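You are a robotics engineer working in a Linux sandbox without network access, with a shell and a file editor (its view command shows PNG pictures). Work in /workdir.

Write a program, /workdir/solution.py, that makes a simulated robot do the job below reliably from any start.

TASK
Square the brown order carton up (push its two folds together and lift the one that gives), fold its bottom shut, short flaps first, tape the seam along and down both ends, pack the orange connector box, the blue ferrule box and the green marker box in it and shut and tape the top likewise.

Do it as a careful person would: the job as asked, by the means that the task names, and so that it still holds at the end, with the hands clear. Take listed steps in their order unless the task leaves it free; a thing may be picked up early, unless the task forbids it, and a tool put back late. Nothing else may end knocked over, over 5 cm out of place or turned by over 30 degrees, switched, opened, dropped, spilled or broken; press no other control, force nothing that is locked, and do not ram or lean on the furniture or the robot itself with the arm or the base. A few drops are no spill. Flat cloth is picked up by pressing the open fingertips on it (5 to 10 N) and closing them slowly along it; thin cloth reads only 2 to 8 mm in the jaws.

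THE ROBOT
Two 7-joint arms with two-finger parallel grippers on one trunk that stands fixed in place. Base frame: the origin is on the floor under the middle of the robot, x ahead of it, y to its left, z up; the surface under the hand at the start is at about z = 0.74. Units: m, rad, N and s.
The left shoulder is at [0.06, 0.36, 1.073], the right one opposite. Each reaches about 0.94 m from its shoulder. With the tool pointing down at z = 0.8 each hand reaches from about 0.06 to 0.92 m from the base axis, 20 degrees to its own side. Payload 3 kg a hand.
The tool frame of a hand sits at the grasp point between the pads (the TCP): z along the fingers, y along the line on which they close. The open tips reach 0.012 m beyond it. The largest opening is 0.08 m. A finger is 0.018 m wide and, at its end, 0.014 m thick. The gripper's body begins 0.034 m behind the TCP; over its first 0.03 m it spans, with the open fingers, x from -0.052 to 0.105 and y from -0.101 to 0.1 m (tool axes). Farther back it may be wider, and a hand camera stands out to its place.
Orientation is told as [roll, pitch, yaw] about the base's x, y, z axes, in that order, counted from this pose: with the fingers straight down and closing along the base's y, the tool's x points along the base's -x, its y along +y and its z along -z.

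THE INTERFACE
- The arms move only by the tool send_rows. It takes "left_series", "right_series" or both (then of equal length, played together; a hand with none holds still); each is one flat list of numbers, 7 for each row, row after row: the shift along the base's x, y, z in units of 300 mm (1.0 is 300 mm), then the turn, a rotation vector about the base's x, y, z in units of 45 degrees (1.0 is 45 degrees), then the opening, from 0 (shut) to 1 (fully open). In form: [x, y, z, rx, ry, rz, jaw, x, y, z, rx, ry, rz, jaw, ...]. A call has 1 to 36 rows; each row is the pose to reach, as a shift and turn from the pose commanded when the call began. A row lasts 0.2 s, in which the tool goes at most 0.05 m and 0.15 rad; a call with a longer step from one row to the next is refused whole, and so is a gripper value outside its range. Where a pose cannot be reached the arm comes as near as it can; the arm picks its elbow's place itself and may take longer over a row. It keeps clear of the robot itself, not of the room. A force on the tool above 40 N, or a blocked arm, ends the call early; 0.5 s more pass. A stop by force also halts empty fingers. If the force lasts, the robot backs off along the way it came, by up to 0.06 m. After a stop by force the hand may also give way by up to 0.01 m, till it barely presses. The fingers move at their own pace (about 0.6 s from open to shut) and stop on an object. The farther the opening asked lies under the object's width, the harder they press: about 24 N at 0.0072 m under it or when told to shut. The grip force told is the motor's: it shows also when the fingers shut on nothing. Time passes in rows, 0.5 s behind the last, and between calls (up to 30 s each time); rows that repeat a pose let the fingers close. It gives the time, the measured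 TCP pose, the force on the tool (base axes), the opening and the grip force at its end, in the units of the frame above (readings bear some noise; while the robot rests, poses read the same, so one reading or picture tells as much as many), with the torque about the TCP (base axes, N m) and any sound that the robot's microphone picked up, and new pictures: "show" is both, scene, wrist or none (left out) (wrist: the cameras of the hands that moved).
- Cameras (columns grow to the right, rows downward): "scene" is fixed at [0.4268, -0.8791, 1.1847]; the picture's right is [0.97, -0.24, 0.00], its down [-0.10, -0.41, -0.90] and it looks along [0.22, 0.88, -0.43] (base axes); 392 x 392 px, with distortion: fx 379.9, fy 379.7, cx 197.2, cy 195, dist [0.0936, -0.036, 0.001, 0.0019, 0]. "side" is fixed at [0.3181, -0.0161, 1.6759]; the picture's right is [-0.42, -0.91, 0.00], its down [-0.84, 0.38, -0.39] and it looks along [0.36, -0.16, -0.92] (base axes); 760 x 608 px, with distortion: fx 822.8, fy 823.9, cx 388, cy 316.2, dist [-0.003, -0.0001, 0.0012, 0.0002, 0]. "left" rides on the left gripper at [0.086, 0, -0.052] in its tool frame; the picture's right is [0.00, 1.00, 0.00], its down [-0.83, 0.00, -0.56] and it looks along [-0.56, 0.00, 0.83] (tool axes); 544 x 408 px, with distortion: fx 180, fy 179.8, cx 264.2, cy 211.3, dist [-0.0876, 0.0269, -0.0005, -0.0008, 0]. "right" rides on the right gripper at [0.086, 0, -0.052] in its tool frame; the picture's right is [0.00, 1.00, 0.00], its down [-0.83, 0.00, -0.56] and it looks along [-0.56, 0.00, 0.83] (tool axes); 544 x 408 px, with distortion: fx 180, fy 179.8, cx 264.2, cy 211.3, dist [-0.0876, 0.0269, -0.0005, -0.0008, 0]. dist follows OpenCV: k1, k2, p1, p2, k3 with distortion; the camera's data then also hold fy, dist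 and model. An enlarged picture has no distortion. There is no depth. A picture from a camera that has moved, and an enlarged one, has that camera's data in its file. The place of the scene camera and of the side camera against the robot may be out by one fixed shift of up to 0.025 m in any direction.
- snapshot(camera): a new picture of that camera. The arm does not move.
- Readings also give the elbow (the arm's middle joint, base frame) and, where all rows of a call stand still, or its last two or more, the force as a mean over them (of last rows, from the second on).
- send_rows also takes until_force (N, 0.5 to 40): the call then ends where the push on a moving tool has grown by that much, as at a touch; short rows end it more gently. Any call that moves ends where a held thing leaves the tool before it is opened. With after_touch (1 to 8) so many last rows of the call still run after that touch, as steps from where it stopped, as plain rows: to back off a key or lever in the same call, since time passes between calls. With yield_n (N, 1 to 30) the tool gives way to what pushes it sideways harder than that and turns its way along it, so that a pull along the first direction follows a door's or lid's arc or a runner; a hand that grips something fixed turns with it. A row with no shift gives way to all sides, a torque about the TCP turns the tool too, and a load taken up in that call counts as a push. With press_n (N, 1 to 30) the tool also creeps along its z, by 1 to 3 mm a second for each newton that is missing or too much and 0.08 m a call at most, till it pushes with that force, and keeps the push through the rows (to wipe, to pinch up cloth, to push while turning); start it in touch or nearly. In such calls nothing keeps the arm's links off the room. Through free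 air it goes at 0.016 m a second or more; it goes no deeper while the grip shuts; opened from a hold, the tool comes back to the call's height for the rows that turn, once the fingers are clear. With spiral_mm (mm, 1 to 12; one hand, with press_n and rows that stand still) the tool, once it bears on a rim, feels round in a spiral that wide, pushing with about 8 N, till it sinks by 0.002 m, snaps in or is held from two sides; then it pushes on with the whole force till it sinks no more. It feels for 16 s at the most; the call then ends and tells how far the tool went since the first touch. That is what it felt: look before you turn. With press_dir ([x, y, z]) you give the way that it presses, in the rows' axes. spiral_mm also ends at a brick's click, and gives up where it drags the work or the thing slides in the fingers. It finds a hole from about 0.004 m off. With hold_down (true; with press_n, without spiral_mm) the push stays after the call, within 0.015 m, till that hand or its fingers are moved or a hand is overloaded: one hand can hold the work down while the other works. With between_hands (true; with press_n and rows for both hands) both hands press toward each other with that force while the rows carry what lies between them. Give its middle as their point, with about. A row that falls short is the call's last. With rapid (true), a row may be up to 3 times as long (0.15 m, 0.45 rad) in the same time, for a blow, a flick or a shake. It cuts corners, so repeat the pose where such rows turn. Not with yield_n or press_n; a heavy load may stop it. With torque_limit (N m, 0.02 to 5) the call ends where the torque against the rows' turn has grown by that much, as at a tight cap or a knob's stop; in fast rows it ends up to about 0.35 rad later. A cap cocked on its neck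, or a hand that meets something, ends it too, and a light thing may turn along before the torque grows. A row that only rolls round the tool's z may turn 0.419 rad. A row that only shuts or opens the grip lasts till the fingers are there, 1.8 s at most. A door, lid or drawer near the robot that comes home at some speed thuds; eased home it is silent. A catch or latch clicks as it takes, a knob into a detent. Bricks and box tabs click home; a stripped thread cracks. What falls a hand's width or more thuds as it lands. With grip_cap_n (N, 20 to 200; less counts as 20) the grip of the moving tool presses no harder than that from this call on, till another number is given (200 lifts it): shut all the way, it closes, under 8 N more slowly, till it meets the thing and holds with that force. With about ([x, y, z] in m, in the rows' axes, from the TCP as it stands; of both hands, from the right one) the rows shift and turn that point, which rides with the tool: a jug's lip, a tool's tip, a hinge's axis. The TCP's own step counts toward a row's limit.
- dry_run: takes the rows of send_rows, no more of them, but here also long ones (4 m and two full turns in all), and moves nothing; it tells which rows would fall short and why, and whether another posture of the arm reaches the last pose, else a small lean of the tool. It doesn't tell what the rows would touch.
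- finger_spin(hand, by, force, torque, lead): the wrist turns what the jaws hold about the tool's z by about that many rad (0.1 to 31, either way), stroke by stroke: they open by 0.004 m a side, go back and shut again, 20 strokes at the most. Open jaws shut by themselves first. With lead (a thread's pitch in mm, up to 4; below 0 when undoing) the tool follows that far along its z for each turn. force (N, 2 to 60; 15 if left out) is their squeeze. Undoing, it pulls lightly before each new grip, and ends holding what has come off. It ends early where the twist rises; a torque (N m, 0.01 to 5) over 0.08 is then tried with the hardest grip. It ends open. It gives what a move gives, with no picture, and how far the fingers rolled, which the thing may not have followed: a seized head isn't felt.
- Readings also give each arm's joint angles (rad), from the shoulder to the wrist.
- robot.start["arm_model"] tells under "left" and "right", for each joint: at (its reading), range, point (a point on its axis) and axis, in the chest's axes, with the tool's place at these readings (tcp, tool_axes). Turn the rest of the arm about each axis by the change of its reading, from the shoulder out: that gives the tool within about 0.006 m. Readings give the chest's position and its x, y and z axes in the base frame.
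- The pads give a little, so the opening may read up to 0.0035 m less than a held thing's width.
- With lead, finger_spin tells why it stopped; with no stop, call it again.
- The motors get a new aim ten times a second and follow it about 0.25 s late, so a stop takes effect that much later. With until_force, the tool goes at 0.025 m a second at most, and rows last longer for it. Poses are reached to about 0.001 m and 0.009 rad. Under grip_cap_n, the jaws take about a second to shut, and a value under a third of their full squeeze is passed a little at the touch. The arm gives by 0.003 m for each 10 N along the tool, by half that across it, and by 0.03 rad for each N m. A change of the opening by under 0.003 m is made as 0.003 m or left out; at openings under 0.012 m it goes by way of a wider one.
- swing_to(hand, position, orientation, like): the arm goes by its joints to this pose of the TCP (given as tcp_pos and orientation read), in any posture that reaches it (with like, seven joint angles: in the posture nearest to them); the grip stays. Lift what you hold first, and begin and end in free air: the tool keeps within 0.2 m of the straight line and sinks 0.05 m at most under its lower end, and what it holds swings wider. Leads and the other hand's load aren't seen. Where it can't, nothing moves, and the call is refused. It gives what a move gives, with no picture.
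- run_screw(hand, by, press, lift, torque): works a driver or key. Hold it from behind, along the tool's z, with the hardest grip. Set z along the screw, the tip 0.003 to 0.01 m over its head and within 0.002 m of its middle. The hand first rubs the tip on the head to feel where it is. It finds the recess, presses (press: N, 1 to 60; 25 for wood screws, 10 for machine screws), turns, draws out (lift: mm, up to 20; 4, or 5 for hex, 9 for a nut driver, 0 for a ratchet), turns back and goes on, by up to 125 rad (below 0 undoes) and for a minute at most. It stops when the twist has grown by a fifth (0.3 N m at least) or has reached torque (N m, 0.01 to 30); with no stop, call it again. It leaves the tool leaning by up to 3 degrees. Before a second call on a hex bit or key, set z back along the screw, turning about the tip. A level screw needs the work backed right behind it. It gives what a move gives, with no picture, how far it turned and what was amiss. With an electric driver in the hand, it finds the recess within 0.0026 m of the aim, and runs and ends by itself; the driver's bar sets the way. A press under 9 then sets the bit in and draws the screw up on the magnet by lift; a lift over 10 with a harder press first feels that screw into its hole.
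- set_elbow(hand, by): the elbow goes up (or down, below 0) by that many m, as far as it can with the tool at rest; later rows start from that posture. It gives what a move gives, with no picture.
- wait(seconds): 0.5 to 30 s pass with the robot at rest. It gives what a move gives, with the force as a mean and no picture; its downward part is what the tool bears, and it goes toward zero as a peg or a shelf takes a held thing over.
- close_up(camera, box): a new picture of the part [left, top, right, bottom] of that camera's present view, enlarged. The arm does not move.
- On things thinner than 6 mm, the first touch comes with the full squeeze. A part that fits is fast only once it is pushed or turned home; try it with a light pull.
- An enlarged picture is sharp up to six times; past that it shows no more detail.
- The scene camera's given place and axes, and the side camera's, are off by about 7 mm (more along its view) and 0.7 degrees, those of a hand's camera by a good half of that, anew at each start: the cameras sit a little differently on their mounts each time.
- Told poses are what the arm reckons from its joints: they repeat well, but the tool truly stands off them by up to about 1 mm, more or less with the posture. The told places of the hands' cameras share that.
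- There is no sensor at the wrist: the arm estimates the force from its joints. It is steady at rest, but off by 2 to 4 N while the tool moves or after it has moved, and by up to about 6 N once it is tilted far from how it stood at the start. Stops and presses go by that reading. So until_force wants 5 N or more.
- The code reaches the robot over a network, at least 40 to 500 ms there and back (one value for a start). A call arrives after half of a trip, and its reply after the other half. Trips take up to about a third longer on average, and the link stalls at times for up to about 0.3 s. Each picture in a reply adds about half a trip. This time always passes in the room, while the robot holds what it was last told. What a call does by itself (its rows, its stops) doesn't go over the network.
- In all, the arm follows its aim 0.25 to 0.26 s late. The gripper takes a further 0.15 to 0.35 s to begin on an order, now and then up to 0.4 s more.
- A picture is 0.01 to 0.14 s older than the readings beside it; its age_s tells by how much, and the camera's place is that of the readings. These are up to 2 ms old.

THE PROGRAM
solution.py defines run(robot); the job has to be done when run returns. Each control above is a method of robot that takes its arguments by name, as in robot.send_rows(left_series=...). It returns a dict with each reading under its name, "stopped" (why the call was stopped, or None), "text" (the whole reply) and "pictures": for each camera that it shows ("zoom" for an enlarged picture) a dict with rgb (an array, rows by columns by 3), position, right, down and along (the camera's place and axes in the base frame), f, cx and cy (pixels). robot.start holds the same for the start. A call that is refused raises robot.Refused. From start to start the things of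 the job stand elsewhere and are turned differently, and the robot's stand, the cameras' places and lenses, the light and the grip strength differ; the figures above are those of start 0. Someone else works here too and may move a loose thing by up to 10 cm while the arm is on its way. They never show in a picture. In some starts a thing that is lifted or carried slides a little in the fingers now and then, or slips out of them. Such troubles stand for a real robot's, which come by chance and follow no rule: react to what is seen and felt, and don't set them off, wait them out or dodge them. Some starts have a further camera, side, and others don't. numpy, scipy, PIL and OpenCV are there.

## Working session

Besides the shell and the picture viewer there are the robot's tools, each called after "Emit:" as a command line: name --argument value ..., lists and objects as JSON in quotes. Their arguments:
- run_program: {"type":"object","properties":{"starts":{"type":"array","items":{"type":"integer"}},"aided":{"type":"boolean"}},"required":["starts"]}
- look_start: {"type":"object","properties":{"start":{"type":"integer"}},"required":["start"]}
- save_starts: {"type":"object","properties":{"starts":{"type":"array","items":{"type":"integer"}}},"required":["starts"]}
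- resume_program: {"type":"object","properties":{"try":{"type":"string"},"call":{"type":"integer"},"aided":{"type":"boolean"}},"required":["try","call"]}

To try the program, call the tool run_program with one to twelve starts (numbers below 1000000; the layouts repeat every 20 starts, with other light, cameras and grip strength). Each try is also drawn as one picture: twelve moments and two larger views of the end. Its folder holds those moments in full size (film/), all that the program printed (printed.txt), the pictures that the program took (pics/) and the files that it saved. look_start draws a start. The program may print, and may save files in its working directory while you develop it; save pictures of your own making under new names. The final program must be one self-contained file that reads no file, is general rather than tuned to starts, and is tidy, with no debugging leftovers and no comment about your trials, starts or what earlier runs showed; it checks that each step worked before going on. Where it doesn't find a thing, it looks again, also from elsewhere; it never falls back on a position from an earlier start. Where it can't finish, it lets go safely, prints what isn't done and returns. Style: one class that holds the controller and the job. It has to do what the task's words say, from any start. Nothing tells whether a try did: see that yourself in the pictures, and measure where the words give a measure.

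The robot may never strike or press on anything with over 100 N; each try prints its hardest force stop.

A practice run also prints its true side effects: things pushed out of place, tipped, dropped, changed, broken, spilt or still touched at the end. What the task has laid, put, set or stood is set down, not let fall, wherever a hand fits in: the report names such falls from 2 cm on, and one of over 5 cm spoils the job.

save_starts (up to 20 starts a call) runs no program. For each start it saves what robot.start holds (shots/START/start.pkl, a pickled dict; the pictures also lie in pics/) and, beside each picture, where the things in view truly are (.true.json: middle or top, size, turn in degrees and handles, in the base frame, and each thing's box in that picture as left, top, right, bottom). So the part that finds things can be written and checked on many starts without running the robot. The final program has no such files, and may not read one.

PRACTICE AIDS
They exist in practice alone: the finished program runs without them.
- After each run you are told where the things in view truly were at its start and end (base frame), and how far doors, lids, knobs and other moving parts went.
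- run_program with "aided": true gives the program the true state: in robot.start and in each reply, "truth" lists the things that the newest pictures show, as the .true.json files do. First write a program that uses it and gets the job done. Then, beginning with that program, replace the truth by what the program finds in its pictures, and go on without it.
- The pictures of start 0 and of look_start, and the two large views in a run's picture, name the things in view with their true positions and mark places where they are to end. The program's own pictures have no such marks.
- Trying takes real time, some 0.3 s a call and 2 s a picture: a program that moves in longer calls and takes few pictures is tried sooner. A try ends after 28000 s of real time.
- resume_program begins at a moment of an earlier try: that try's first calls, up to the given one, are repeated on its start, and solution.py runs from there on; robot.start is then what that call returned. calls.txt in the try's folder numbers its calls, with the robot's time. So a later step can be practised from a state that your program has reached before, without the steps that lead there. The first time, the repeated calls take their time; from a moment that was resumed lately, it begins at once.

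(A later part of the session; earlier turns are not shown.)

```bash
cd /workdir && cat src/ctrl.py && cat src/look0.py && cat src/truth.py
```

```text
class CartonPacker:
    """Controller and job. A step that fails raises RuntimeError, a slip InterruptedError."""

    def __init__(self, robot):
        self.robot = robot
        self.reading = robot.start
        self.heard = ''
        self.aim = {hand: (*self.pose(hand), 1.0) for hand in HANDS}
        self.boxes = {}
        self.gun = self.gun_home = self.gun_in_hand = None
        self.centre, self.heading, self.height = None, None, 0.0

    # ---------------------------------------------------------------- controller

    def pose(self, hand):
        rotation = Rotation.from_euler('xyz', self.reading[hand + '_orientation']).as_matrix()
        return np.array(self.reading[hand + '_tcp_pos']), rotation @ upright()

    def width(self, hand):
        return self.reading[hand + '_grip_width']

    def adopt_pose(self, hands):
        """Takes the measured pose for the commanded one, as the robot does after a stop or a press."""
        for hand in hands:
            self.aim[hand] = (*self.pose(hand), self.aim[hand][2])

    def send(self, series, **options):
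        self.reading = self.robot.send_rows(**{hand + '_series': rows for hand, rows in series.items()}, **options)
        text, stopped = self.reading['text'], self.reading['stopped']
        self.heard += ' '.join(line for line in text.splitlines() if line.startswith('heard'))
        if stopped or 'press_n' in options or 'out of reach' in text:
            self.adopt_pose(series)
        if stopped and 'left the tool' in stopped:
            raise InterruptedError(stopped)
        if stopped and 'until_force' not in options:
            raise RuntimeError(stopped)

    @staticmethod
    def rows_through(starts, paths):
        """Straight rows through each path's waypoints; all paths pass their n-th waypoint together."""
        now, rows = dict(starts), {key: [] for key in paths}
        for index in range(max(map(len, paths.values()))):
            legs, count = {}, 1
            for key, path in paths.items():
                *goal, pace = path[index] if index < len(path) else to()
                goal = [old if new is None else new for old, new in zip(now[key], goal)]
                legs[key] = goal[0] - now[key][0], rotvec(goal[1] @ now[key][1].T), goal[2]
                need = max(np.linalg.norm(legs[key][0]) / pace, np.linalg.norm(legs[key][1]) / ROW_TURN)
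                count = max(count, int(np.ceil(need - 1e-6)))
            for key, (shift, swing, jaw) in legs.items():
                position, rotation, _ = now[key]
                rows[key] += [(position + shift * part, Rotation.from_rotvec(swing * part).as_matrix() @ rotation, jaw)
                              for part in np.arange(1, count + 1) / count]
                now[key] = rows[key][-1]
        return rows

    @staticmethod
    def as_series(rows, start):
        return [float(number) for position, rotation, jaw in rows
                for number in (*(position - start[0]) / 0.3, *rotvec(rotation @ start[1].T) / (np.pi / 4), jaw)]

    def move(self, left=(), right=(), **options):
        """Leads the hands through their waypoints."""
        paths = {hand: path for hand, path in zip(HANDS, (left, right)) if path}
        rows = self.rows_through({hand: self.aim[hand] for hand in paths}, paths)
        self.heard = ''
        while any(rows.values()):
            count = min(36, *map(len, rows.values()))
            for hand in paths:
                turned = [np.linalg.norm(rotvec(row[1] @ self.aim[hand][1].T)) for row in rows[hand][:count]]
                count = next((index for index in range(1, count) if turned[index] > 2.9), count)
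            series = {hand: self.as_series(rows[hand][:count], self.aim[hand]) for hand in paths}
            for hand in paths:
                self.aim[hand], rows[hand] = rows[hand][count - 1], rows[hand][count:]
            self.send(series, **options)

    def reach(self, hand, position):
        """Goes to a position feeling its way; tells whether it got there without a touch."""
        self.move(**{hand: [to(position, pace=EASY)]}, until_force=10)
        return not self.reading['stopped']

    def move_both(self, waypoints, inward, *settings):
        """Mirror-image moves: waypoints(inward, *setting) for the left hand, with -inward for the right."""
        self.move(*([waypoints(side * inward, *setting) for setting in settings] for side in (1, -1)))

    def carry(self, middle, path, force):
        """Carries what is clamped between the hands; the path shifts and turns its middle."""
        start = (np.zeros(3), np.eye(3), 1.0)
        series = self.as_series(self.rows_through({'middle': start}, {'middle': path})['middle'], start)
        self.send({hand: series for hand in HANDS}, between_hands=True, press_n=force,
                  about=[float(number) for number in middle - self.pose('right')[0]])

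    def swing(self, hand, position, rotation, posture):
        """Goes to a pose in free air by the joints, ending near the given posture."""
        self.reading = self.robot.swing_to(
            hand=hand, position=[float(number) for number in position], like=list(posture),
            orientation=[float(number) for number in Rotation.from_matrix(rotation @ upright().T).as_euler('xyz')])
        self.adopt_pose([hand])
        if self.reading['stopped']:
            raise RuntimeError(self.reading['stopped'])

    def untwist(self, *hands):
        """Straight moves slowly wind the upper arm round; this brings the elbow back over the arm."""
        for hand in hands:
            joints = self.reading[hand + '_joint angles']
            if abs(joints[2]) > 0.4:
                self.swing(hand, *self.aim[hand][:2], (joints[0] + joints[2], 0, 0, 2.3, 0, 0.9, joints[6]))

    # ---------------------------------------------------------------- looking

    def picture(self, hand):
        return self.robot.snapshot(camera=hand)['pictures'][hand]

    def overlook(self, centre, height, spread=0.17):
        """Brings the hands to either side above a place and returns their pictures of it."""
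        self.move(*([to(centre + (-0.05, side * spread, height), leaning(X, 10), 1)] for side in (1, -1)))
        self.adopt_pose(HANDS)
        self.untwist(*HANDS)
        return [self.picture(hand) for hand in HANDS]

    def survey(self):
        pictures = self.overlook(np.array([0.47, -0.07, TABLE]), 0.36, 0.27)
        self.move([to(np.array([0.5, 0.2, 1.02]), upright(-90))], [to(np.array([0.5, -0.36, 1.06]), upright(90))])
        self.fit_all(pictures + [self.picture(hand) for hand in HANDS])

    def find_box(self, name):
        return self.fit_box(name, [self.picture('left')])

    def find_gun(self):
        return self.fit_gun([self.picture('right')])

    def find_flat_carton(self):
        self.move(*([to(self.centre + (0, side * 0.17, 0.2), leaning(-side * Y, 0), 1)] for side in (1, -1)))
        self.adopt_pose(HANDS)
        self.untwist(*HANDS)
        self.fit_flat([self.picture(hand) for hand in HANDS])

    def find_carton(self, shape):
        top = 0.16 if shape == 'lying' else self.height + (0 if 'shut' in shape else 0.06)
        self.fit_carton(shape, self.overlook(self.centre, top + 0.17))


import os, sys, pickle, time
np.set_printoptions(precision=4, suppress=True, linewidth=170)
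MOCK = '/mock/' in os.getcwd()
def print(*a):
    import builtins
    with open('log.txt', 'a') as f: builtins.print(*a, file=f)
def where():
    f = sys._getframe(2); out = []
    while f and len(out) < 2:
        n = f.f_code.co_name
        if n not in ('move', 'move_both', 'carry', 'send', 'run', '<listcomp>', '<genexpr>'): out.append(n)
        f = f.f_back
    return '<'.join(out)
class Dev(CartonPacker):
    def __init__(s, robot):
        s.truth = {}; s.k = 0; s.t0 = time.time(); os.makedirs('views', exist_ok=True)
        super().__init__(robot); s.note(robot.start)
    def note(s, r):
        for t in r.get('truth') or []: s.truth[t['name'].replace('brown order ', '')] = dict(t, n=s.robot.i)
        return r
    def send(s, series, **kw):
        aim = dict(s.aim); s.robot.label = where()
        try: super().send(series, **kw)
        finally:
            r = s.note(s.reading); o = '#%d t%.0f %s' % (s.robot.i, r['t'], where())
            for h in series:
                e = (s.pose(h)[0] - aim[h][0]) * 1000
                o += ' |%s p%s' % (h[0], np.round(s.pose(h)[0], 3))
                if np.abs(e).max() > 1.2 and 'between_hands' not in kw: o += ' e%s' % np.round(e, 1)
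                if np.abs(r[h + '_contact_force']).max() > 4.5: o += ' F%s' % np.round(r[h + '_contact_force'], 0)
                if r[h + '_grasp_force'] > 5: o += ' w%.1f g%.0f M%s' % (r[h + '_grip_width'] * 1000, r[h + '_grasp_force'], np.round(r[h + '_moment'], 1))
            print(o, *[l[:150] for l in r['text'].split('\n') if l.startswith('heard') or 'out of reach' in l], (r['stopped'] or '')[:110])
    def picture(s, hand):
        return s.note(s.robot.snapshot(camera=hand))['pictures'][hand]
    def fresh(s, names, since):
        for c in ('scene', 'side', 'left', 'right'):
            if MOCK or all(s.truth.get(k, {'n': -9})['n'] >= since for k in names): return
            if c in s.robot.start['pictures']: s.note(s.robot.snapshot(camera=c))
    def keep(s, kind, pics, guess):
        s.k += 1; pickle.dump((kind, pics, guess, s.truth, s.reading), open('views/%02d_%s.pkl' % (s.k, kind.replace(' ', '_')), 'wb'))
    def thing(s, name, z):
        t = s.truth[name]; return np.array([*t['centre'][:2], z]), t['yaw']
    def flat(s):
        t = s.truth['carton back wall']; p = np.array([*t['centre'][:2], TABLE]); a = t['axis']; yaw = np.degrees(np.arctan2(a[0], -a[1]))
        s.centre, s.heading = p - along(yaw) * .08, yaw
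    def fit_all(s, pics):
        s.truth.setdefault('blue tape gun', dict(centre=[.55, -.52, .77], yaw=15, tilt=0, n=0))
        s.truth.setdefault('carton back wall', dict(centre=[.574, .005, .74], axis=[-.17, -.99, 0], n=0))
        s.keep('all', pics, None); s.flat(); s.boxes = {n: s.thing(n, TABLE) for n in BOXES}; s.gun = s.thing('blue tape gun', TABLE + GUN_HALF_WIDTH)
    def fit_box(s, name, pics):
        if MOCK: return s.boxes[name]
        s.fresh([name], s.robot.i); s.keep(name, pics, s.boxes[name]); print('   ', name, s.truth[name]['centre'], s.truth[name]['yaw'], s.truth[name]['tilt']); return s.thing(name, TABLE)
    def fit_gun(s, pics):
        if MOCK: return s.gun
        n = 'blue tape gun'; s.fresh([n], s.robot.i); s.keep('gun', pics, s.gun); print('    gun', s.truth[n]['centre'], s.truth[n]['yaw'], s.truth[n]['tilt'])
        if s.truth[n]['tilt'] > 20 or s.truth[n]['centre'][2] > .78: s.robot.snapshot(camera='scene'); raise RuntimeError('gun lies badly')
        return s.thing(n, TABLE + GUN_HALF_WIDTH)
    def fit_flat(s, pics):
        if MOCK: return
        s.fresh(['carton back wall'], s.robot.i - 1); s.keep('flat', pics, (s.centre, s.heading)); s.flat(); print('    flat', s.centre, s.heading)
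    def fit_carton(s, shape, pics):
        if MOCK:
            if shape != 'lying': s.heading = wrap(s.heading - 45, 180) + 45
            return
        W = ['carton %s wall' % k for k in ('left', 'right', 'back')]
        s.fresh(W, s.robot.i - 1); s.keep(shape, pics, (s.centre, s.heading, s.height))
        l, r = (np.array(s.truth[k]['centre']) for k in W[:2]); g = s.centre, s.heading
        s.centre = (l + r) / 2 * (1, 1, 0) + Z * TABLE; h = np.degrees(np.arctan2(*(r - l)[1::-1]))
        s.heading = h if shape == 'lying' else wrap(h - 45, 180) + 45
        print('   ', shape, s.centre[:2], '%.1f' % s.heading, 'd', np.round((s.centre - g[0])[:2] * 1000), '%.1f' % wrap(s.heading - g[1], 180), 'z %.3f %.3f' % (l[2], r[2]),
              ' '.join('%s=%.0f' % (''.join(w[0] if w != 'back' else 'k' for w in n.split()[1:]), t['now']) for n, t in sorted(s.truth.items()) if 'now' in t and 'kw' != n))
        if 'shut' in shape: s.robot.snapshot(camera='scene')
    def take_gun(s):
        super().take_gun(); s.keep('held', [s.picture('right')], s.gun)
    def find_held_gun(s):
        s.keep('hover', [s.picture('right')], s.gun)
def run(robot):
    Dev(robot).run()
```

```bash
cd /workdir && cat src/job.py
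```

```text
    # ---------------------------------------------------------------- the small boxes

    def pick_box(self, name, lean, depth):
        """Takes a box across its width with the left hand, looking again on the way down to it."""
        for _ in range(5):
            centre, heading = self.boxes[name]
            heading = wrap(heading + 75, 180) - 75
            self.move([to(centre + Z * 0.13, upright(heading), 1)])
            centre, seen = self.boxes[name] = self.find_box(name)
            grip = centre + Z * (BOXES[name][2] - depth)
            if np.linalg.norm((self.aim['left'][0] - grip)[:2]) > 0.03:
                continue
            self.move([to(grip + Z * (depth + 0.028), leaning(-along(heading + wrap(seen - heading, 180)), lean, 1), 0.87)])
            if self.reach('left', grip):
                self.boxes[name] = self.find_box(name)
                if np.linalg.norm(self.boxes[name][0] - centre) < 0.006:
                    self.move([to(jaw=0)])
                    if abs(self.width('left') - BOXES[name][1]) < 0.008:
                        return grip
            self.move([to(jaw=0.87), to(grip + Z * 0.1)])
        raise RuntimeError('could not take the ' + name)

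    def park_box(self, name):
        def room(place):
            return min(np.linalg.norm(place - centre) for other, (centre, _) in self.boxes.items() if other != name)

        for _ in range(4):
            grip = self.pick_box(name, 0, 0.011)
            place = next((place for place in PARKING if room(place) > 0.075), max(PARKING, key=room))
            goal = place + Z * (grip[2] - TABLE + 0.001)
            try:
                self.move([to(grip + Z * 0.05), to(goal + Z * 0.05, upright(-90)), to(goal + Z * 0.008),
                           to(goal, pace=SLOW), to(jaw=0.88), to(goal + Z * 0.09)])
                self.boxes[name] = place, -90
                return
            except InterruptedError:
                self.recover_box(name)
        raise RuntimeError('could not set the %s aside' % name)

    def recover_box(self, name):
        below = self.aim['left'][0] * (1, 1, 0) + Z * TABLE
        self.move([to(below + Z * 0.3, jaw=1)])
        self.boxes[name] = below, self.boxes[name][1]
        self.boxes[name] = self.find_box(name)

    def clear_work_place(self):
        for name in sorted(BOXES, key=lambda name: np.linalg.norm(self.boxes[name][0] - PARKING[1])):
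            self.park_box(name)

    # ---------------------------------------------------------------- squaring up

    def lay_flat_carton(self):
        """Slides the flat carton before the robot, with the fold that gives to the right."""
        def press(inward, part, height, pace):
            spot = turn(Z, swing * part) @ inward
            return to(self.centre + (FLAT_PLACE - self.centre) * part - spot * reach + Z * (height + 0.012),
                      leaning(spot, 0), 0, pace)

        for _ in range(7):
            self.find_flat_carton()
            swing = wrap(-90 - self.heading)
            if abs(swing) < 4 and np.linalg.norm(self.centre - FLAT_PLACE) < 0.02:
                return
            swing = np.clip(swing, -50, 50)
            inward = along(-90 - swing / 2)
            reach = 1 / np.max(np.abs(turn(Z, -self.heading) @ inward)[:2] / (FLAT_HALF - 0.035))
            self.move_both(press, inward, (0, 0.09, FAST), (0, 0.02, FAST), (0, 0.007, CREEP),
                           (0.5, 0.007, EASY), (1, 0.007, EASY), (1, 0.06, FAST))
            self.centre, self.heading = FLAT_PLACE, self.heading + swing
        raise RuntimeError('could not slide the flat carton into place')

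    def square_up(self):
        """Pushes the folds together, lifts the one that gives and folds it past square to tire the creases."""
        self.lay_flat_carton()
        right = along(self.heading)
        floor = self.centre - right * 0.08    # middle of the wall that stays on the table

        def stop(place, height, lean, pace=FAST):
            return tip_at(floor + right * place + Z * height, leaning(right, lean), pace=pace)

        def fold(place, height, lean, pace=FAST):
            return tip_at(floor + right * place + Z * height, leaning(-right, lean), pace=pace)

        def lift(angle, bite, sag, lean, pace=SLOW):
            sin, cos = np.sin(np.radians(angle)), np.cos(np.radians(angle))
            return fold(0.11 + 0.16 * cos - bite, 0.003 + 0.16 * sin - sag, lean, pace)

        self.move([stop(-0.125, 0.06, 0), stop(-0.122, 0.015, 8), stop(-0.122, 0.0037, 8, CREEP),
                   stop(-0.105, 0.0037, 8, 0.003)],
                  [fold(0.285, 0.06, 0), fold(0.282, 0.015, 8), fold(0.282, 0.008, 8), fold(0.263, 0.008, 8)])
        self.move([to()] * 5 + [stop(-0.108, 0.009, 20), stop(-0.11, 0.015, 33), to()],
                  [lift(8, 0.007, 0, 8), lift(15, 0.005, 0.001, 8), lift(25, 0.002, 0.002, 8), lift(35, 0, 0.003, 8),
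                   lift(45, -0.002, 0.004, 8), lift(60, -0.003, 0.005, 0), lift(75, -0.004, 0.006, -8),
                   lift(88, -0.005, 0.006, -17)])
        self.move([stop(-0.2, 0.05, 30), stop(-0.25, 0.18, 10)])
        self.move(right=[*(lift(angle, -0.005, 0.005, -17, 0.012) for angle in (100, 115, 126)),
                         *(lift(angle, -0.012, 0.001, -17, EASY) for angle in (115, 100, 85)),
                         lift(70, -0.012, 0.001, -10, EASY), lift(60, -0.03, -0.04, 0, BRISK)])
        self.centre, self.heading = floor + right * 0.03, self.heading
        self.find_carton('lying')

    # ---------------------------------------------------------------- handling the carton

    def axes(self, height=0.0):
        """The carton's middle at a height, its long axis (away from the robot) and its short one (to the left)."""
        return self.centre + Z * height, along(self.heading), along(self.heading + 90)

    @staticmethod
    def clamp(axis, inward, middle, half, roll, lean, pace=FAST):
        """A hand lying nearly level against a wall, rolled about the axis between the hands."""
        return tip_at(middle - inward * half, leaning(inward, lean, 1, turn(axis, roll) @ -Z), 1, pace)

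    def level_hands(self, axis, middle):
        """Brings both hands, lying nearly level, to either side above a point."""
        for hand, side in zip(HANDS, (1, -1)):
            self.swing(hand, *self.clamp(axis, side * axis, middle + Z * 0.1, 0.19, 45, 65)[:2], LEVEL_HAND)

    def stand_up(self):
        """Squeezes the lying sleeve square and stands it on its top flaps."""
        right = along(self.heading)
        middle, goal = self.centre + Z * 0.09, FLAT_PLACE + (0.03, 0.06, 0.1315)
        shift, clamp = goal - middle, partial(self.clamp, right)
        self.level_hands(right, middle)
        self.move_both(clamp, right, (middle + Z * 0.01, 0.16, 45, 77),
                       (middle, 0.14, 45, 77, EASY), (middle, 0.11, 45, 77, CREEP))
        self.carry(middle, [to(Z * 0.04, pace=EASY), to(Z * 0.08, turn(right, -30), pace=0.02),
                            to(shift / 2 + Z * 0.06, turn(right, -60), pace=0.02),
                            to(shift + Z * 0.02, turn(right, -90), pace=0.02), to(shift + Z * 0.004, pace=SLOW)], 15)
        self.move_both(clamp, right, (goal, 0.109, -45, 77, 0.003), (goal, 0.122, -45, 77, CREEP),
                       (goal, 0.17, -45, 77), (goal + Z * 0.12, 0.2, -45, 50))
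        self.centre, self.heading, self.height = goal * (1, 1, 0) + Z * TABLE, self.heading + 180, FLAP + DEPTH + 0.0055
        self.find_carton('bottom open')

    def turn_by_flap(self):
        """Takes the carton by its near long flap, which still stands up, and turns it to the work place."""
        def flap(part, rise, pace):
            heading = self.heading + (WORK_HEADING - self.heading) * part
            centre = self.centre + (WORK_PLACE - self.centre) * part
            return to(centre + along(heading + 90) * HALF_SHORT + Z * (self.height + FLAP - 0.022 + rise),
                      upright(heading - 180), pace=pace)

        self.move([to(*flap(0, 0.06, FAST)[:2], 0.6), flap(0, 0, BRISK), to(jaw=0)], [to(REST)])
        self.move([flap(0, 0.003, FAST), *(flap(part, 0.003, EASY) for part in (0.25, 0.5, 0.75, 1)), flap(1, 0, FAST),
                   to(jaw=0.6), flap(1, 0.06, FAST)])
        self.centre, self.heading = WORK_PLACE, WORK_HEADING

    def shift(self, quarter=False):
        """Cages two opposite corners in the open fingers and slides the carton to the work place."""
        swing = wrap(WORK_HEADING - self.heading, 90) - 90 * quarter
        half = np.array([HALF_LONG, HALF_SHORT, 0]) + BOARD / 2

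        def cage(signs, part, gap, rise, pace):
            rotation = turn(Z, self.heading + swing * part)
            corner = self.centre + (WORK_PLACE - self.centre) * part + rotation @ (signs * half)
            inward = -rotation @ signs / np.sqrt(2)
            return to(corner + inward * (0.031 - gap) + Z * (self.height - 0.014 + rise), leaning(inward, 0), 1, pace)

        corners = [np.array([x, y, 0]) for x in (1, -1) for y in (1, -1)]
        leftmost = max(corners, key=lambda signs: Y @ turn(Z, self.heading + swing / 2) @ (signs * half))
        self.move_both(cage, leftmost, (0, 0.016, 0.1, FAST), (0, 0.016, 0, BRISK), (0, 0.001, 0, CREEP),
                       *((part, 0.001, 0, EASY) for part in np.arange(1, 7) / 6), (1, 0.012, 0, SLOW), (1, 0.016, 0.1, FAST))
        self.centre, self.heading = WORK_PLACE, self.heading + swing

    def turn_over(self):
        """Rolls the carton onto its far end and on onto its taped bottom."""
        middle, ahead, left = self.axes(0.125)
        right, clamp = -left, partial(self.clamp, -left)

        def roll(middle, goal):
            shift = goal - middle
            self.carry(middle, [to(Z * 0.03, pace=EASY), to(Z * 0.055, turn(right, -30), pace=0.02),
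                                to(shift / 2 + Z * 0.058, turn(right, -60), pace=0.02),
                                to(shift + Z * 0.02, turn(right, -90), pace=0.02),
                                to(shift + Z * 0.004, pace=SLOW)], 12)

        self.level_hands(right, middle)
        self.move_both(clamp, right, (middle, 0.13, 45, 77),
                       (middle, 0.1, 45, 77, EASY), (middle, 0.081, 45, 77, CREEP))
        on_end = PACK_PLACE + Z * 0.1145
        roll(middle, on_end)
        middle, goal = on_end - ahead * 0.012 + Z * 0.015, PACK_PLACE + Z * 0.071 + ahead * 0.015
        self.move_both(clamp, right, (on_end, 0.08, -45, 77, 0.003), (on_end, 0.1, -45, 77, CREEP))
        self.adopt_pose(HANDS)
        self.move_both(clamp, right, (on_end + Z * 0.02, 0.11, -45, 77), (middle + Z * 0.02, 0.11, 22, 77),
                       (middle + Z * 0.02, 0.11, 90, 77), (middle, 0.1, 90, 77, EASY), (middle, 0.081, 90, 77, CREEP))
        roll(middle, goal)
        self.move_both(clamp, right, (goal, 0.08, 0, 77, 0.003), (goal, 0.1, 0, 77, CREEP), (goal, 0.13, 0, 77),
                       (goal + Z * 0.18, 0.19, -30, 50))
        self.centre, self.height = PACK_PLACE, DEPTH + 0.008
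        self.find_carton('top open')

    # ---------------------------------------------------------------- the flaps

    def long_flap(self, inward, angle, radius, pace=SLOW):
        """A waypoint with both fingertips on the outside of a long flap."""
        hinge, rotation = self.centre + Z * (self.height - 0.0045) - inward * HALF_SHORT, leaning(inward, 40)
        return to(on_flap(hinge, inward, angle, radius, 0.0135) - rotation[:, 2] * 0.003, rotation, 1, pace)

    def press_long_flaps(self, *approach):
        """Creases both long flaps down; they spring back half way."""
        self.move_both(self.long_flap, -self.axes()[2], *approach, (75, 0.055), (90, 0.055), (90, 0.055),
                       (60, 0.056, 0.02), (30, 0.06, 0.02), (0, 0.13, FAST))

    def fold_bottom(self):
        """Folds the short flaps in, so far that they stay down, and then the long flaps over them."""
        def short_flap(inward, angle, radius, lean=12, pace=SLOW):
            fingers = leaning(inward, lean)[:, 2]
            tip = on_flap(self.centre + Z * (self.height - 0.0085) - inward * HALF_LONG, inward, angle, radius, 0.01)
            return to(tip + leaning(inward, lean)[:, 0] * 0.047 - fingers * 0.004,
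                      frame(fingers, np.cross(inward, Z)), 1, pace)

        self.find_carton('bottom open')
        self.move_both(short_flap, -self.axes()[1], (-30, 0.11, 12, FAST), (-15, 0.06, 12, BRISK), (0, 0.06),
                       (30, 0.058), (60, 0.05), (90, 0.045), (110, 0.042), (130, 0.04, 6), (150, 0.037, 3),
                       (160, 0.035, 0), (168, 0.035, 0), (140, 0.035, 3, EASY), (100, 0.04, 8, EASY),
                       (70, 0.04, 12, EASY), (30, 0.05, 12, BRISK), (0, 0.12, 12, FAST))
        self.press_long_flaps((-15, 0.17, FAST), (-40, 0.12, FAST), (-20, 0.06, BRISK), (0, 0.06), (20, 0.06), (40, 0.058), (60, 0.056))

    def spread_top(self):
        """Bends the top flaps outward, so that a hand gets down to the carton's floor."""
        def inside(half, camera, inward, angle, radius, gap=0.0125, pace=SLOW):
            hinge = self.centre + Z * (self.height - 0.006) - inward * half
            return to(on_flap(hinge, inward, angle, radius, -gap), leaning(inward, 22, camera(inward)), 1, pace)

        way = [(0, 0.13, 0.028, FAST), (0, 0.066, 0.028, BRISK), (0, 0.066), (-20, 0.065), (-45, 0.06), (-70, 0.058),
               (-92, 0.058), (-60, 0.06, 0.0125, 0.02), (-30, 0.08, 0.0125, BRISK), (0, 0.15, 0.0125, FAST)]
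        _, ahead, left = self.axes()
        self.move_both(partial(inside, HALF_SHORT, lambda inward: -1), -left, *way)
        self.move_both(partial(inside, HALF_LONG, lambda inward: -1), -ahead, *way)
        self.find_carton('top spread')

    def fold_top(self):
        """Folds the short flaps in and holds them there while the first long flap comes over them."""
        def short_flap(inward, angle, radius, pace=SLOW):
            hinge = self.centre + Z * (self.height - 0.008) - inward * HALF_LONG
            rotation = leaning(inward, 25, -np.sign(inward[0]))
            return to(on_flap(hinge, inward, angle, radius, 0.0135) - rotation[:, 2] * 0.003, rotation, 1, pace)

        self.find_carton('top spread')
        top, ahead, left = self.axes(self.height)
        self.move_both(short_flap, -ahead, (-35, 0.15, FAST), (-52, 0.11, FAST), (-55, 0.075, EASY), (-40, 0.066),
                       (-20, 0.062), (0, 0.06), (30, 0.058), (60, 0.052), (90, 0.047), (118, 0.045),
                       (90, 0.047, EASY), (50, 0.055, EASY), (10, 0.08, BRISK), (-10, 0.15, FAST))
        self.find_carton('top shorts in')
        top, ahead, left = self.axes(self.height)
        hold = top + left * 0.04
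        reach = [(-50, 0.15, FAST), (-75, 0.11, FAST)]
        rise = [(-72, 0.062, EASY), (-45, 0.06), (-20, 0.06), (0, 0.06), (20, 0.06), (40, 0.058), (60, 0.056), (72, 0.055)]
        self.move([to(hold + Z * 0.14, frame(-Z, left), 1), to(hold + Z * 0.07), to(hold + Z * 0.006, pace=SLOW)],
                  [self.long_flap(left, *setting) for setting in reach])
        self.move(right=[self.long_flap(left, *setting) for setting in rise])
        self.move([to(hold + left * 0.015 + Z * 0.1, pace=BRISK), *(self.long_flap(-left, *setting) for setting in reach + rise)])
        self.press_long_flaps()

    # ---------------------------------------------------------------- packing

    def pack(self):
        """Sets the boxes side by side on the carton's floor; the hand leans to clear the end walls."""
        self.spread_top()
        self.move(right=[to(REST, upright())])
        for name, lean, place, height in (('green marker box', 30, 0.06, 0.049), ('blue ferrule box', -25, -0.05, 0.053),
                                          ('orange connector box', 0, 0.003, 0.054)):
            floor, ahead, left = self.axes()
            goal, hold = floor + ahead * place + left * 0.005 + Z * height, turn(left, -lean) @ leaning(left, 17, 1)
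            for _ in range(3):
                self.move([to(self.boxes[name][0] + Z * 0.26, upright(-90), 1)])
                grip = self.pick_box(name, 17, 0.002)
                try:
                    self.move([to(grip + Z * 0.05), to(grip * (1, 1, 0) + Z * (TABLE + 0.21)),
                               to(goal + Z * 0.16, hold), to(goal + Z * 0.03), to(goal + Z * 0.01, pace=SLOW),
                               to(goal, pace=CREEP), to(jaw=BOXES[name][1] / OPENING + 0.11)])
                    break
                except InterruptedError:
                    self.recover_box(name)
            self.move([to(goal - hold[:, 2] * 0.02, pace=EASY), to(goal + Z * 0.2)])

    # ---------------------------------------------------------------- taping

    def take_gun(self):
        """Takes the gun by its handle with the right hand, after a last look from above it."""
        for _ in range(4):
            centre, heading = self.gun
            self.move(right=[to(centre + turn(Z, heading) @ GUN_GRIP + Z * 0.17, upright(heading), 1)])
            centre, heading = self.gun = self.find_gun()
            grip = centre + turn(Z, heading) @ GUN_GRIP
            if np.linalg.norm((self.aim['right'][0] - grip)[:2]) > 0.03:
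                continue
            self.move(right=[to(grip + Z * 0.055, upright(heading), 0.6)])
            if self.reach('right', grip):
                self.move(right=[to(jaw=0)])
                if abs(self.width('right') - HANDLE_WIDTH) < 0.004:
                    self.gun_home = self.gun_home or self.gun
                    self.gun_in_hand = GUN_GRIP.copy(), GUN_HOLD
                    return
            self.move(right=[to(jaw=0.6), to(grip + Z * 0.1)])
        raise RuntimeError('could not take the tape gun')

    def gun_at(self, roller, rotation, pace=FAST):
        """A waypoint that brings the gun's roller to a point, with the gun's axes as given."""
        grip, hold = self.gun_in_hand
        return to(roller + rotation @ (grip - ROLLER), rotation @ hold, pace=pace)

    def on_seam(self, place, height, pitch, pace=FAST, aside=0.0):
        """The roller by the seam: `place` counts toward the robot, and at pitch 90 the nose is down."""
        top, ahead, left = self.axes(self.height)
        nose = turn(left, -pitch) @ -ahead
        return self.gun_at(top - ahead * place - left * aside + Z * height, frame(-left, nose), pace)

    def put_gun_back(self):
        centre, heading = self.gun = self.gun_home
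        rotation = turn(Z, heading)
        roller = centre + rotation @ ROLLER
        return [self.gun_at(roller + (-0.06, 0, 0.1), rotation), self.gun_at(roller + Z * 0.03, rotation),
                self.gun_at(roller + Z * 0.002, rotation, 0.012), to(jaw=0.6), self.gun_at(roller + Z * 0.12, rotation)]

    def hold_flaps(self):
        """The left hand presses both long flaps down at the far end, a finger on each."""
        top, ahead, _ = self.axes(self.height)
        self.swing('left', top + ahead * 0.098 + Z * 0.17, leaning(-ahead, 45), ELBOW_OUT)
        self.move([to(top + ahead * 0.098 + Z * height, None, jaw, pace) for height, jaw, pace in (
            (0.058, 1, FAST), (0.032, 0.85, SLOW), (0.017, 0.7, SLOW), (0.008, 0.6, CREEP))])

    def roller_on_seam(self):
        """Where the roller is, as place and height in the terms of on_seam."""
        top, ahead, _ = self.axes(self.height)
        (position, rotation, _), (grip, hold) = self.aim['right'], self.gun_in_hand
        roller = position + rotation @ hold.T @ (ROLLER - grip)
        return (top - roller) @ ahead, (roller - top)[2]

    def tape_along(self):
        """Rolls tape on from beyond the seam's middle to its near end."""
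        lifted, seam = self.aim['right'][0] + Z * 0.05, self.on_seam
        self.move(right=[to(lifted, pace=BRISK), to(np.array([0.4, min(lifted[1] + 0.1, -0.25), TABLE + 0.15])),
                         seam(0.05, 0.045, 115, aside=0.15), seam(0.02, 0.04, 112)])
        self.find_held_gun()
        self.move(right=[seam(-0.025, 0.03, 112, BRISK), seam(-0.025, 0.021, 112, SLOW)])
        self.move(right=[to()] * 6 + [seam(0.005, 0.021, 97, SLOW), seam(EDGE - 0.009, 0.021, 97, SLOW)],
                  press_n=11, press_dir=[0, 0, -1])
        if 'rip' not in self.heard:
            print('no tape was drawn on the seam')
        self.gun_in_hand[0][0] -= self.roller_on_seam()[1] - ROLLER_RADIUS

    def tape_down(self):
        """Leads the tape round the edge and down the near wall while the left hand backs the far one, and cuts it."""
        top, ahead, _ = self.axes(self.height)
        seam = self.on_seam

        def back(gap, height, pace):
            return tip_at(top + ahead * (EDGE + gap) + Z * height, leaning(-ahead, 45), pace=pace)

        def corner(angle, radius):
            sin, cos = np.sin(np.radians(angle)), np.cos(np.radians(angle))
            return seam(EDGE + radius * sin, radius * cos, 97 + 69 * angle / 90, CREEP)

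        self.move([to(), back(-0.02, 0.025, EASY), back(0.014, 0.012, EASY), back(0.012, -0.024, EASY),
                   back(0.001, -0.024, CREEP)],
                  [corner(0, 0.013), corner(30, 0.014), corner(60, 0.015), corner(90, 0.016)])
        self.adopt_pose(['right'])
        self.move(right=[seam(EDGE + 0.015, -0.006, 166, CREEP)])
        self.move(right=[to()] * 5 + [seam(EDGE + 0.015, -LEG, 166, 0.004), to()],
                  press_n=13, press_dir=[float(number) for number in ahead])
        if 'rip' not in self.heard:
            print('no tape was drawn on the wall')
        wall = self.roller_on_seam()[0] + 0.003
        self.move(right=[*(seam(wall, -LEG, pitch) for pitch in (145, 137, 129)), to()])
        if 'snap' not in self.heard:
            print('the tape was not cut')
        self.move([back(0.015, -0.024, EASY), back(0.015, 0.1, FAST)],
                  [seam(0.15, -LEG, 130, EASY), seam(0.15, 0.01, 105), seam(0.08, 0.02, 120, aside=0.17)])
        self.adopt_pose(HANDS)

    def tape_half(self, shape):
        self.find_carton(shape)
        if np.linalg.norm(self.centre - WORK_PLACE) > 0.02 or abs(self.heading - WORK_HEADING) > 7:
            self.shift()
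            self.find_carton(shape)
        self.move(right=[to(REST)])
        self.hold_flaps()
        for _ in range(4):
            self.take_gun()
            try:
                self.tape_along()
                self.tape_down()
                self.move(right=self.put_gun_back())
                break
            except InterruptedError:
                self.recover_gun()
        self.move(right=[to(REST, upright(), 1)])

    def recover_gun(self):
        self.move(right=[to(self.aim['right'][0] + (0, -0.08, 0.08), jaw=1), to(np.array([0.42, -0.28, 1.1]), upright())])
        self.gun = self.find_gun()

    def tape(self, side):
        """One strip toward each end, with a half turn of the carton between them; they overlap in the middle."""
        self.tape_half(side + ' folded')
        self.find_carton(side + ' shut')
        self.shift(quarter=True)
        self.find_carton(side + ' shut')
        self.shift(quarter=True)
        self.tape_half(side + ' shut')
        self.find_carton(side + ' shut')

    # ---------------------------------------------------------------- the whole job

    def run(self):
        self.survey()
        self.clear_work_place()
        self.square_up()
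        self.stand_up()
        self.turn_by_flap()
        self.fold_bottom()
        self.tape('bottom')
        self.turn_over()
        self.pack()
        self.fold_top()
        self.tape('top')
```

```bash
cd /workdir && ls dev runs | head -150 && cat dev/tv.py dev/t1.py dev/vv.py dev/replay.py mk.sh lgs vw; nproc; free -g
```

```text
dev:
base.py
cap.py
cap_038_start38.pkl
e1.py
e2.py
e2_keep.py
g1.py
ikfit.py
kin.py
lay.py
mock.py
p1.py
p10.py
p1t.py
p2.py
p3.py
p4.py
p5.py
p6.py
p7.py
p8.py
p9.py
rep.py
replay.py
s0.py
s1.py
s2.py
s3.pkl
s3.py
s4.py
s5.py
s6.py
slips.py
t1.py
t2.py
t3.py
tv.py
vv.py
x1.py

runs:
002_start16
003_start12
004_start17
005_start15
006_start18
007_start18
008_start18
009_start18
010_start18
011_start18
012_start18
013_start18
014_start18
015_start18
016_start18
017_start12
017_start32
017_start52
018_start12
018_start32
018_start52
019_start12
019_start32
020_start18
021_start18
022_start11
022_start12
022_start15
022_start38
022_start4
022_start6
023_start12
024_start12
025_start12
026_start12
027_start12
028_start12
029_start12
030_start12
031_start12
032_start12
033_start12
034_start32
034_start38
035_start32
035_start38
036_start32
037_start32
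038_start38
039_start10
039_start12
039_start13
039_start17
039_start19
039_start3
039_start38
039_start4
040_start12
040_start17
040_start19
040_start38
041_start38
042_start12
042_start17
042_start19
042_start38
043_start19
import sys,glob,pickle,time,re
exec(open('/workdir/src/head.py').read()+open('/workdir/src/see.py').read())
np.set_printoptions(precision=1,suppress=True,linewidth=200)
def load(pat):
    for f in sorted(glob.glob('/workdir/runs/'+pat)):
        kind,pics,guess,truth,reading=pickle.load(open(f,'rb')); yield f.split('runs/')[1].replace('_start',':').replace('/views/',' ')[:-4],kind,pics,guess,truth,reading
def overlay(pics,views,parts,tag='',crop=True):
    out=[]
    for p,v in zip(pics,views):
        K=np.array([[p['f'],0,p['cx']],[0,p['fy'],p['cy']],[0,0,1]]); im=cv2.undistort(p['rgb'],K,np.array(p['dist'],float))[:v['card'].shape[0],:,::-1]
        im=cv2.resize(np.ascontiguousarray(im),None,fx=2,fy=2,interpolation=cv2.INTER_CUBIC)
        for c,pts in parts: cv2.polylines(im,[cv2.convexHull(np.round((project(v,pts)*2+.5)*16).astype(np.int32))],True,(0,255,0),1,cv2.LINE_AA,4)
        if crop:
            P=np.clip(np.vstack([project(v,q) for _,q in parts])*2,0,im.shape[1::-1]); l,t=np.maximum(P.min(0)-25,0).astype(int); r,b=(P.max(0)+25).astype(int); im=np.ascontiguousarray(im[t:b,l:r])
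        cv2.putText(im,tag,(2,12),0,.45,(0,255,255),1); out.append(im)
    return out
def sheet(ims,cols,w,h,out='/workdir/v.png'):
    S=np.zeros((-(-len(ims)//cols)*h,cols*w,3),np.uint8)
    for k,i in enumerate(ims):
        if i.ndim==2: i=cv2.cvtColor((np.clip(i,0,1)*255).astype(np.uint8),cv2.COLOR_GRAY2BGR)
        s=min(w/i.shape[1],h/i.shape[0]); i=cv2.resize(i,(int(i.shape[1]*s),int(i.shape[0]*s)),interpolation=cv2.INTER_AREA); S[k//cols*h:k//cols*h+i.shape[0],k%cols*w:k%cols*w+i.shape[1]]=i
    cv2.imwrite(out,S)
def tflat(T):
    t=T['carton back wall']; a=t['axis']; yaw=np.degrees(np.arctan2(a[0],-a[1])); return np.array([*(np.array(t['centre'])-along(yaw)*.08)[:2],yaw])
def tthing(T,n): return np.array([*T[n]['centre'][:2],T[n]['yaw']])
def err(p,t,period=360): return np.array([*(p[:2]-t[:2])*1000,wrap(p[2]-t[2],period)])
exec(open('/workdir/dev/tv.py').read())
ims=[]
for tag,kind,pics,guess,T,r in load('039*/views/01*'):
    t0=time.time(); V=[make_view(p) for p in pics]; o=tag[:7]; parts=[]
    p,q=locate(V,flat_model(),(.5,-.15),.3); o+=' flat %s %.2f'%(err(p,tflat(T),180),q); parts+=placed(flat_model(),*p)
    for n,s in BOXES.items():
        p,q=locate(V,box_model(n,s),(.52,.18),.33); o+=' %s %s %.2f'%(n[0],err(p,tthing(T,n),180),q); parts+=placed(box_model(n,s),*p)
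    p,q=locate(V,gun_model(),(.52,-.5),.3); o+=' gun %s %.2f'%(err(p,tthing(T,'blue tape gun')),q); parts+=placed(gun_model(),*p)
    print(' '.join(o.split()),'%.1fs'%(time.time()-t0))
    if len(ims)<4: ims+=overlay(pics,V,parts,tag,False)
ims+=[V[0][k] for k in('card','orange connector box','blue ferrule box','green marker box')]
sheet(ims,2,760,350)
import sys,pickle,glob,numpy as np,cv2
# vv.py out cols scale file[:idx[:l,t,r,b]]...
out,cols,sc=sys.argv[1],int(sys.argv[2]),float(sys.argv[3]); ims=[]
for a in sys.argv[4:]:
    f,*o=a.split(':')
    for g in sorted(glob.glob(f)):
        P=pickle.load(open(g,'rb'))[1]
        for i,p in enumerate(P):
            if o and o[0] and int(o[0])!=i: continue
            im=p['rgb'][...,::-1]
            if len(o)>1: l,t,r,b=map(int,o[1].split(',')); im=im[t:b,l:r]
            im=cv2.resize(np.ascontiguousarray(im),None,fx=sc,fy=sc,interpolation=cv2.INTER_CUBIC if sc>1 else cv2.INTER_AREA)
            cv2.putText(im,g.split('start')[1].replace('/views/',' ')[:-4]+' %d'%i,(2,12),0,.42,(0,255,255),1); ims.append(im)
h,w=max(i.shape[0] for i in ims),max(i.shape[1] for i in ims); R=-(-len(ims)//cols); S=np.zeros((R*h,cols*w,3),np.uint8)
for k,i in enumerate(ims): S[k//cols*h:k//cols*h+i.shape[0],k%cols*w:k%cols*w+i.shape[1]]=i
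cv2.imwrite(out,S)

import os as _os, pickle as _pk, time as _tm
class _Rec:
    """Development only: records every reply; with RESUME it feeds the recorded ones back first."""
    def __init__(s,robot):
        s.rb=robot; s.Refused=robot.Refused; s.i=0; s.upto=0
        _os.makedirs('rep',exist_ok=True)
        if RESUME:
            s.src='/workdir/runs/'+RESUME[0]+'/rep/'; s.upto=RESUME[1]
            s.start=s.old(0)
        else:
            s.start=robot.start; s.put(0,('start',robot.start))
    def old(s,i):
        f=_os.path.realpath(s.src+'%d.pkl'%i); _os.symlink(f,'rep/%d.pkl'%i)
        s.name,r=_pk.load(open(f,'rb'))
        if isinstance(r,dict) and 'left_tcp_pos' in r: s.rd=r
        return r
    def put(s,i,r): _pk.dump(r,open('rep/%d.pkl'%i,'wb'))
    def __getattr__(s,name):
        def call(**kw):
            s.i+=1
            if s.i<=s.upto:
                r=s.old(s.i)
                if s.name!=name: raise RuntimeError('replay out of step at %d: %s vs %s'%(s.i,s.name,name))
                if s.i==s.upto:
                    print('======== live from here',s.i)
                    if hasattr(type(s.rb),'load'): s.rb.load(s.rd); s.rb.n=s.i
            else:
                try: r=getattr(s.rb,name)(**kw)
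                except s.Refused as e: r=('refused',str(e))
                s.put(s.i,(name,r))
            if isinstance(r,tuple): raise s.Refused(r[1])
            return r
        return call
_run=run
def run(robot):
    try: _run(_Rec(robot))
    except Exception:
        import traceback; print('Traceback',traceback.format_exc()[-700:])
#!/bin/bash
# usage: [R="'012_start18',13"] mk.sh files...
cd /workdir; (cat "$@"; echo "RESUME=(${R})"; cat dev/replay.py) > solution.py; python3 -m py_compile solution.py
#!/bin/bash
d=$(ls -d /workdir/runs/$(ls /workdir/runs | tail -1 | cut -d_ -f1)_start${S:-*})
for x in $d; do echo $x; awk '/======== live/{n=0;delete a} {a[n++]=$0} END{for(i=0;i<n;i++)print a[i]}' $x/log.txt | sed 's/e\[0. 0. 0.\]//g; s/w0.0[78].. g.//g; s/kw=[0-9]*//; s/rw=[0-9]*//; s/[a-z]*=-\?0 //g; s/  */ /g; s/\[ /[/g; s/ \]/]/g; s/ t[0-9]*\/[0-9]*//' | sed "${M:-s/ M\[[^]]*\]//g}" | cut -c1-${1:-200} | tail -${2:-200}; done
#!/bin/bash
# vw cols w h glob...
n=$(ls /workdir/runs | tail -1 | cut -d_ -f1); rm -f /workdir/v.png; c=$1;w=$2;h=$3; shift 3; python3 /workdir/m.py /workdir/v.png $c $w $h $(for d in /workdir/runs/${n}_start${S:-*}; do for g in "$@"; do ls $d/$g 2>/dev/null; done; done)
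2
               total        used        free      shared  buff/cache   available
Mem:               3           0           3           0           0           3
Swap:              0           0           0
```

```bash
cd /workdir && for d in runs/0{39,40,41,42,43}_start*; do echo $d $(ls $d/views 2>/dev/null | wc -l); done; ls runs/042_start19/views; cat runs/042_start19/log.txt | grep -v '^#' | cut -c1-200
```

```text
runs/039_start10 11
runs/039_start12 12
runs/039_start13 10
runs/039_start17 12
runs/039_start19 4
runs/039_start3 10
runs/039_start38 10
runs/039_start4 10
runs/040_start12 2
runs/040_start17 14
runs/040_start19 4
runs/040_start38 14
runs/041_start38 13
runs/042_start12 50
runs/042_start17 31
runs/042_start19 44
runs/042_start38 28
runs/043_start19 19
01_all.pkl
02_blue_ferrule_box.pkl
03_blue_ferrule_box.pkl
04_green_marker_box.pkl
05_green_marker_box.pkl
06_orange_connector_box.pkl
07_orange_connector_box.pkl
08_flat.pkl
09_flat.pkl
10_flat.pkl
11_lying.pkl
12_bottom_open.pkl
13_bottom_open.pkl
14_bottom_folded.pkl
15_gun.pkl
16_held.pkl
17_bottom_shut.pkl
18_bottom_shut.pkl
19_bottom_shut.pkl
20_gun.pkl
21_held.pkl
22_bottom_shut.pkl
23_top_open.pkl
24_top_spread.pkl
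25_green_marker_box.pkl
26_green_marker_box.pkl
27_green_marker_box.pkl
28_green_marker_box.pkl
29_blue_ferrule_box.pkl
30_blue_ferrule_box.pkl
31_orange_connector_box.pkl
32_orange_connector_box.pkl
33_top_spread.pkl
34_top_shorts_in.pkl
35_top_folded.pkl
36_top_folded.pkl
37_gun.pkl
38_held.pkl
39_top_shut.pkl
40_top_shut.pkl
41_top_shut.pkl
42_gun.pkl
43_held.pkl
44_top_shut.pkl
    blue ferrule box [0.719, 0.178, 0.758] -4.0 0
    blue ferrule box [0.719, 0.178, 0.758] -4.0 0
    green marker box [0.567, 0.216, 0.756] 36.0 0
    green marker box [0.567, 0.216, 0.756] 36.0 0
    orange connector box [0.404, 0.239, 0.76] 95.0 0
    orange connector box [0.404, 0.239, 0.76] 95.0 0
    flat [0.4952 0.0185 0.74  ] -9.743641287037162
    flat [0.4717 0.0193 0.74  ] -57.2647737278924
    flat [0.471 0.02  0.74 ] -90.0
    lying [0.4695 0.046 ] -89.7 d [ -2. -24.] 0.3 z 0.814 0.813 kbf=0 ktf=0 kw=119 fbf=0 ftf=0 lbf=0 ltf=0 lw=61 rbf=0 rtf=0 rw=61
    bottom open [0.487 0.078] 93.1 d [-13.  -2.] 2.8 z 0.871 0.871 kbf=0 ktf=-1 kw=96 fbf=0 ftf=1 lbf=0 ltf=0 lw=84 rbf=0 rtf=0 rw=84
    bottom open [0.486  0.1205] 12.2 d [-14.   1.] 0.2 z 0.871 0.871 kbf=0 ktf=0 kw=106 fbf=-0 ftf=1 lbf=0 ltf=0 lw=74 rbf=0 rtf=0 rw=74
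    bottom folded [0.4865 0.1205] 12.1 d [1. 0.] -0.1 z 0.871 0.871 kbf=42 ktf=1 kw=92 fbf=43 ftf=1 lbf=97 ltf=0 lw=88 rbf=98 rtf=0 rw=88
    gun [0.507, -0.33, 0.769] 30.0 0
    bottom shut [0.487 0.12 ] 12.4 d [ 1. -1.] 0.3 z 0.871 0.871 kbf=90 ktf=1 kw=92 fbf=90 ftf=1 lbf=91 ltf=0 lw=88 rbf=93 rtf=0 rw=88
    bottom shut [0.502  0.1205] 109.3 d [2. 1.] 7.3 z 0.871 0.871 kbf=90 ktf=1 kw=92 fbf=90 ftf=1 lbf=91 ltf=0 lw=88 rbf=93 rtf=0 rw=88
    bottom shut [0.4995 0.1195] 14.2 d [-1. -1.] 2.2 z 0.871 0.871 kbf=90 ktf=0 kw=92 fbf=90 ftf=1 lbf=90 ltf=0 lw=88 rbf=90 rtf=0 rw=88
    gun [0.506, -0.33, 0.769] 30.0 0
    bottom shut [0.5   0.119] 14.5 d [ 1. -1.] 0.3 z 0.871 0.871 kbf=90 ktf=0 kw=92 fbf=90 ftf=1 lbf=90 ltf=0 lw=88 rbf=90 rtf=0 rw=88
    top open [0.4615 0.112 ] 11.9 d [-4.  2.] -2.7 z 0.792 0.792 kbf=90 ktf=0 kw=92 fbf=90 ftf=1 lbf=90 ltf=0 lw=88 rbf=90 rtf=0 rw=88
    top spread [0.4615 0.1115] 10.0 d [ 0. -1.] -1.9 z 0.792 0.792 kbf=90 ktf=-44 kw=92 fbf=90 ftf=-44 lbf=90 ltf=-43 lw=88 rbf=90 rtf=-43 rw=88
    green marker box [0.721, 0.325, 0.756] 90.0 0
    green marker box [0.721, 0.325, 0.756] 90.0 0
    green marker box [0.721, 0.325, 0.756] 90.0 0
    green marker box [0.721, 0.325, 0.756] 90.0 0
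    blue ferrule box [0.802, 0.324, 0.758] -90.0 0
    blue ferrule box [0.802, 0.324, 0.758] -90.0 0
    orange connector box [0.638, 0.326, 0.76] 90.0 0
    orange connector box [0.638, 0.326, 0.76] 90.0 0
    top spread [0.4615 0.1115] 10.0 d [0. 0.] 0.0 z 0.792 0.792 kbf=90 ktf=-44 kw=92 fbf=90 ftf=-44 lbf=90 ltf=-43 lw=88 rbf=90 rtf=-43 rw=88
    top shorts in [0.462 0.112] 7.7 d [1. 1.] -2.3 z 0.792 0.792 kbf=90 ktf=-44 kw=92 fbf=90 ftf=-44 lbf=90 ltf=56 lw=88 rbf=90 rtf=56 rw=88
    top folded [0.461  0.1155] 7.9 d [-1.  4.] 0.3 z 0.792 0.792 kbf=90 ktf=42 kw=92 fbf=90 ftf=40 lbf=90 ltf=89 lw=88 rbf=90 rtf=89 rw=88
    top folded [0.498 0.12 ] 12.4 d [-2.  0.] 0.4 z 0.792 0.792 kbf=90 ktf=42 kw=92 fbf=90 ftf=40 lbf=90 ltf=89 lw=88 rbf=90 rtf=89 rw=88
    gun [0.507, -0.331, 0.769] 29.0 0
    top shut [0.498 0.121] 12.4 d [0. 1.] 0.0 z 0.792 0.792 kbf=90 ktf=90 kw=92 fbf=90 ftf=90 lbf=90 ltf=90 lw=88 rbf=90 rtf=90 rw=88
    top shut [0.501  0.1205] 104.0 d [1. 1.] 2.0 z 0.792 0.792 kbf=90 ktf=90 kw=92 fbf=90 ftf=90 lbf=90 ltf=90 lw=88 rbf=90 rtf=90 rw=88
    top shut [0.5015 0.12  ] 15.0 d [2. 0.] 3.0 z 0.792 0.792 kbf=90 ktf=90 kw=92 fbf=90 ftf=90 lbf=90 ltf=90 lw=88 rbf=90 rtf=90 rw=88
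    gun [0.507, -0.33, 0.769] 29.0 0
    top shut [0.5025 0.1205] 14.7 d [1. 1.] -0.2 z 0.792 0.792 kbf=90 ktf=90 kw=92 fbf=90 ftf=90 lbf=90 ltf=90 lw=88 rbf=90 rtf=90 rw=88
```

```bash
cd /workdir && python dev/vv.py v.png 4 0.72 'runs/042_start19/views/0[2389]*' 'runs/042_start19/views/1[1245678]*'
```

```text
(no output)
```

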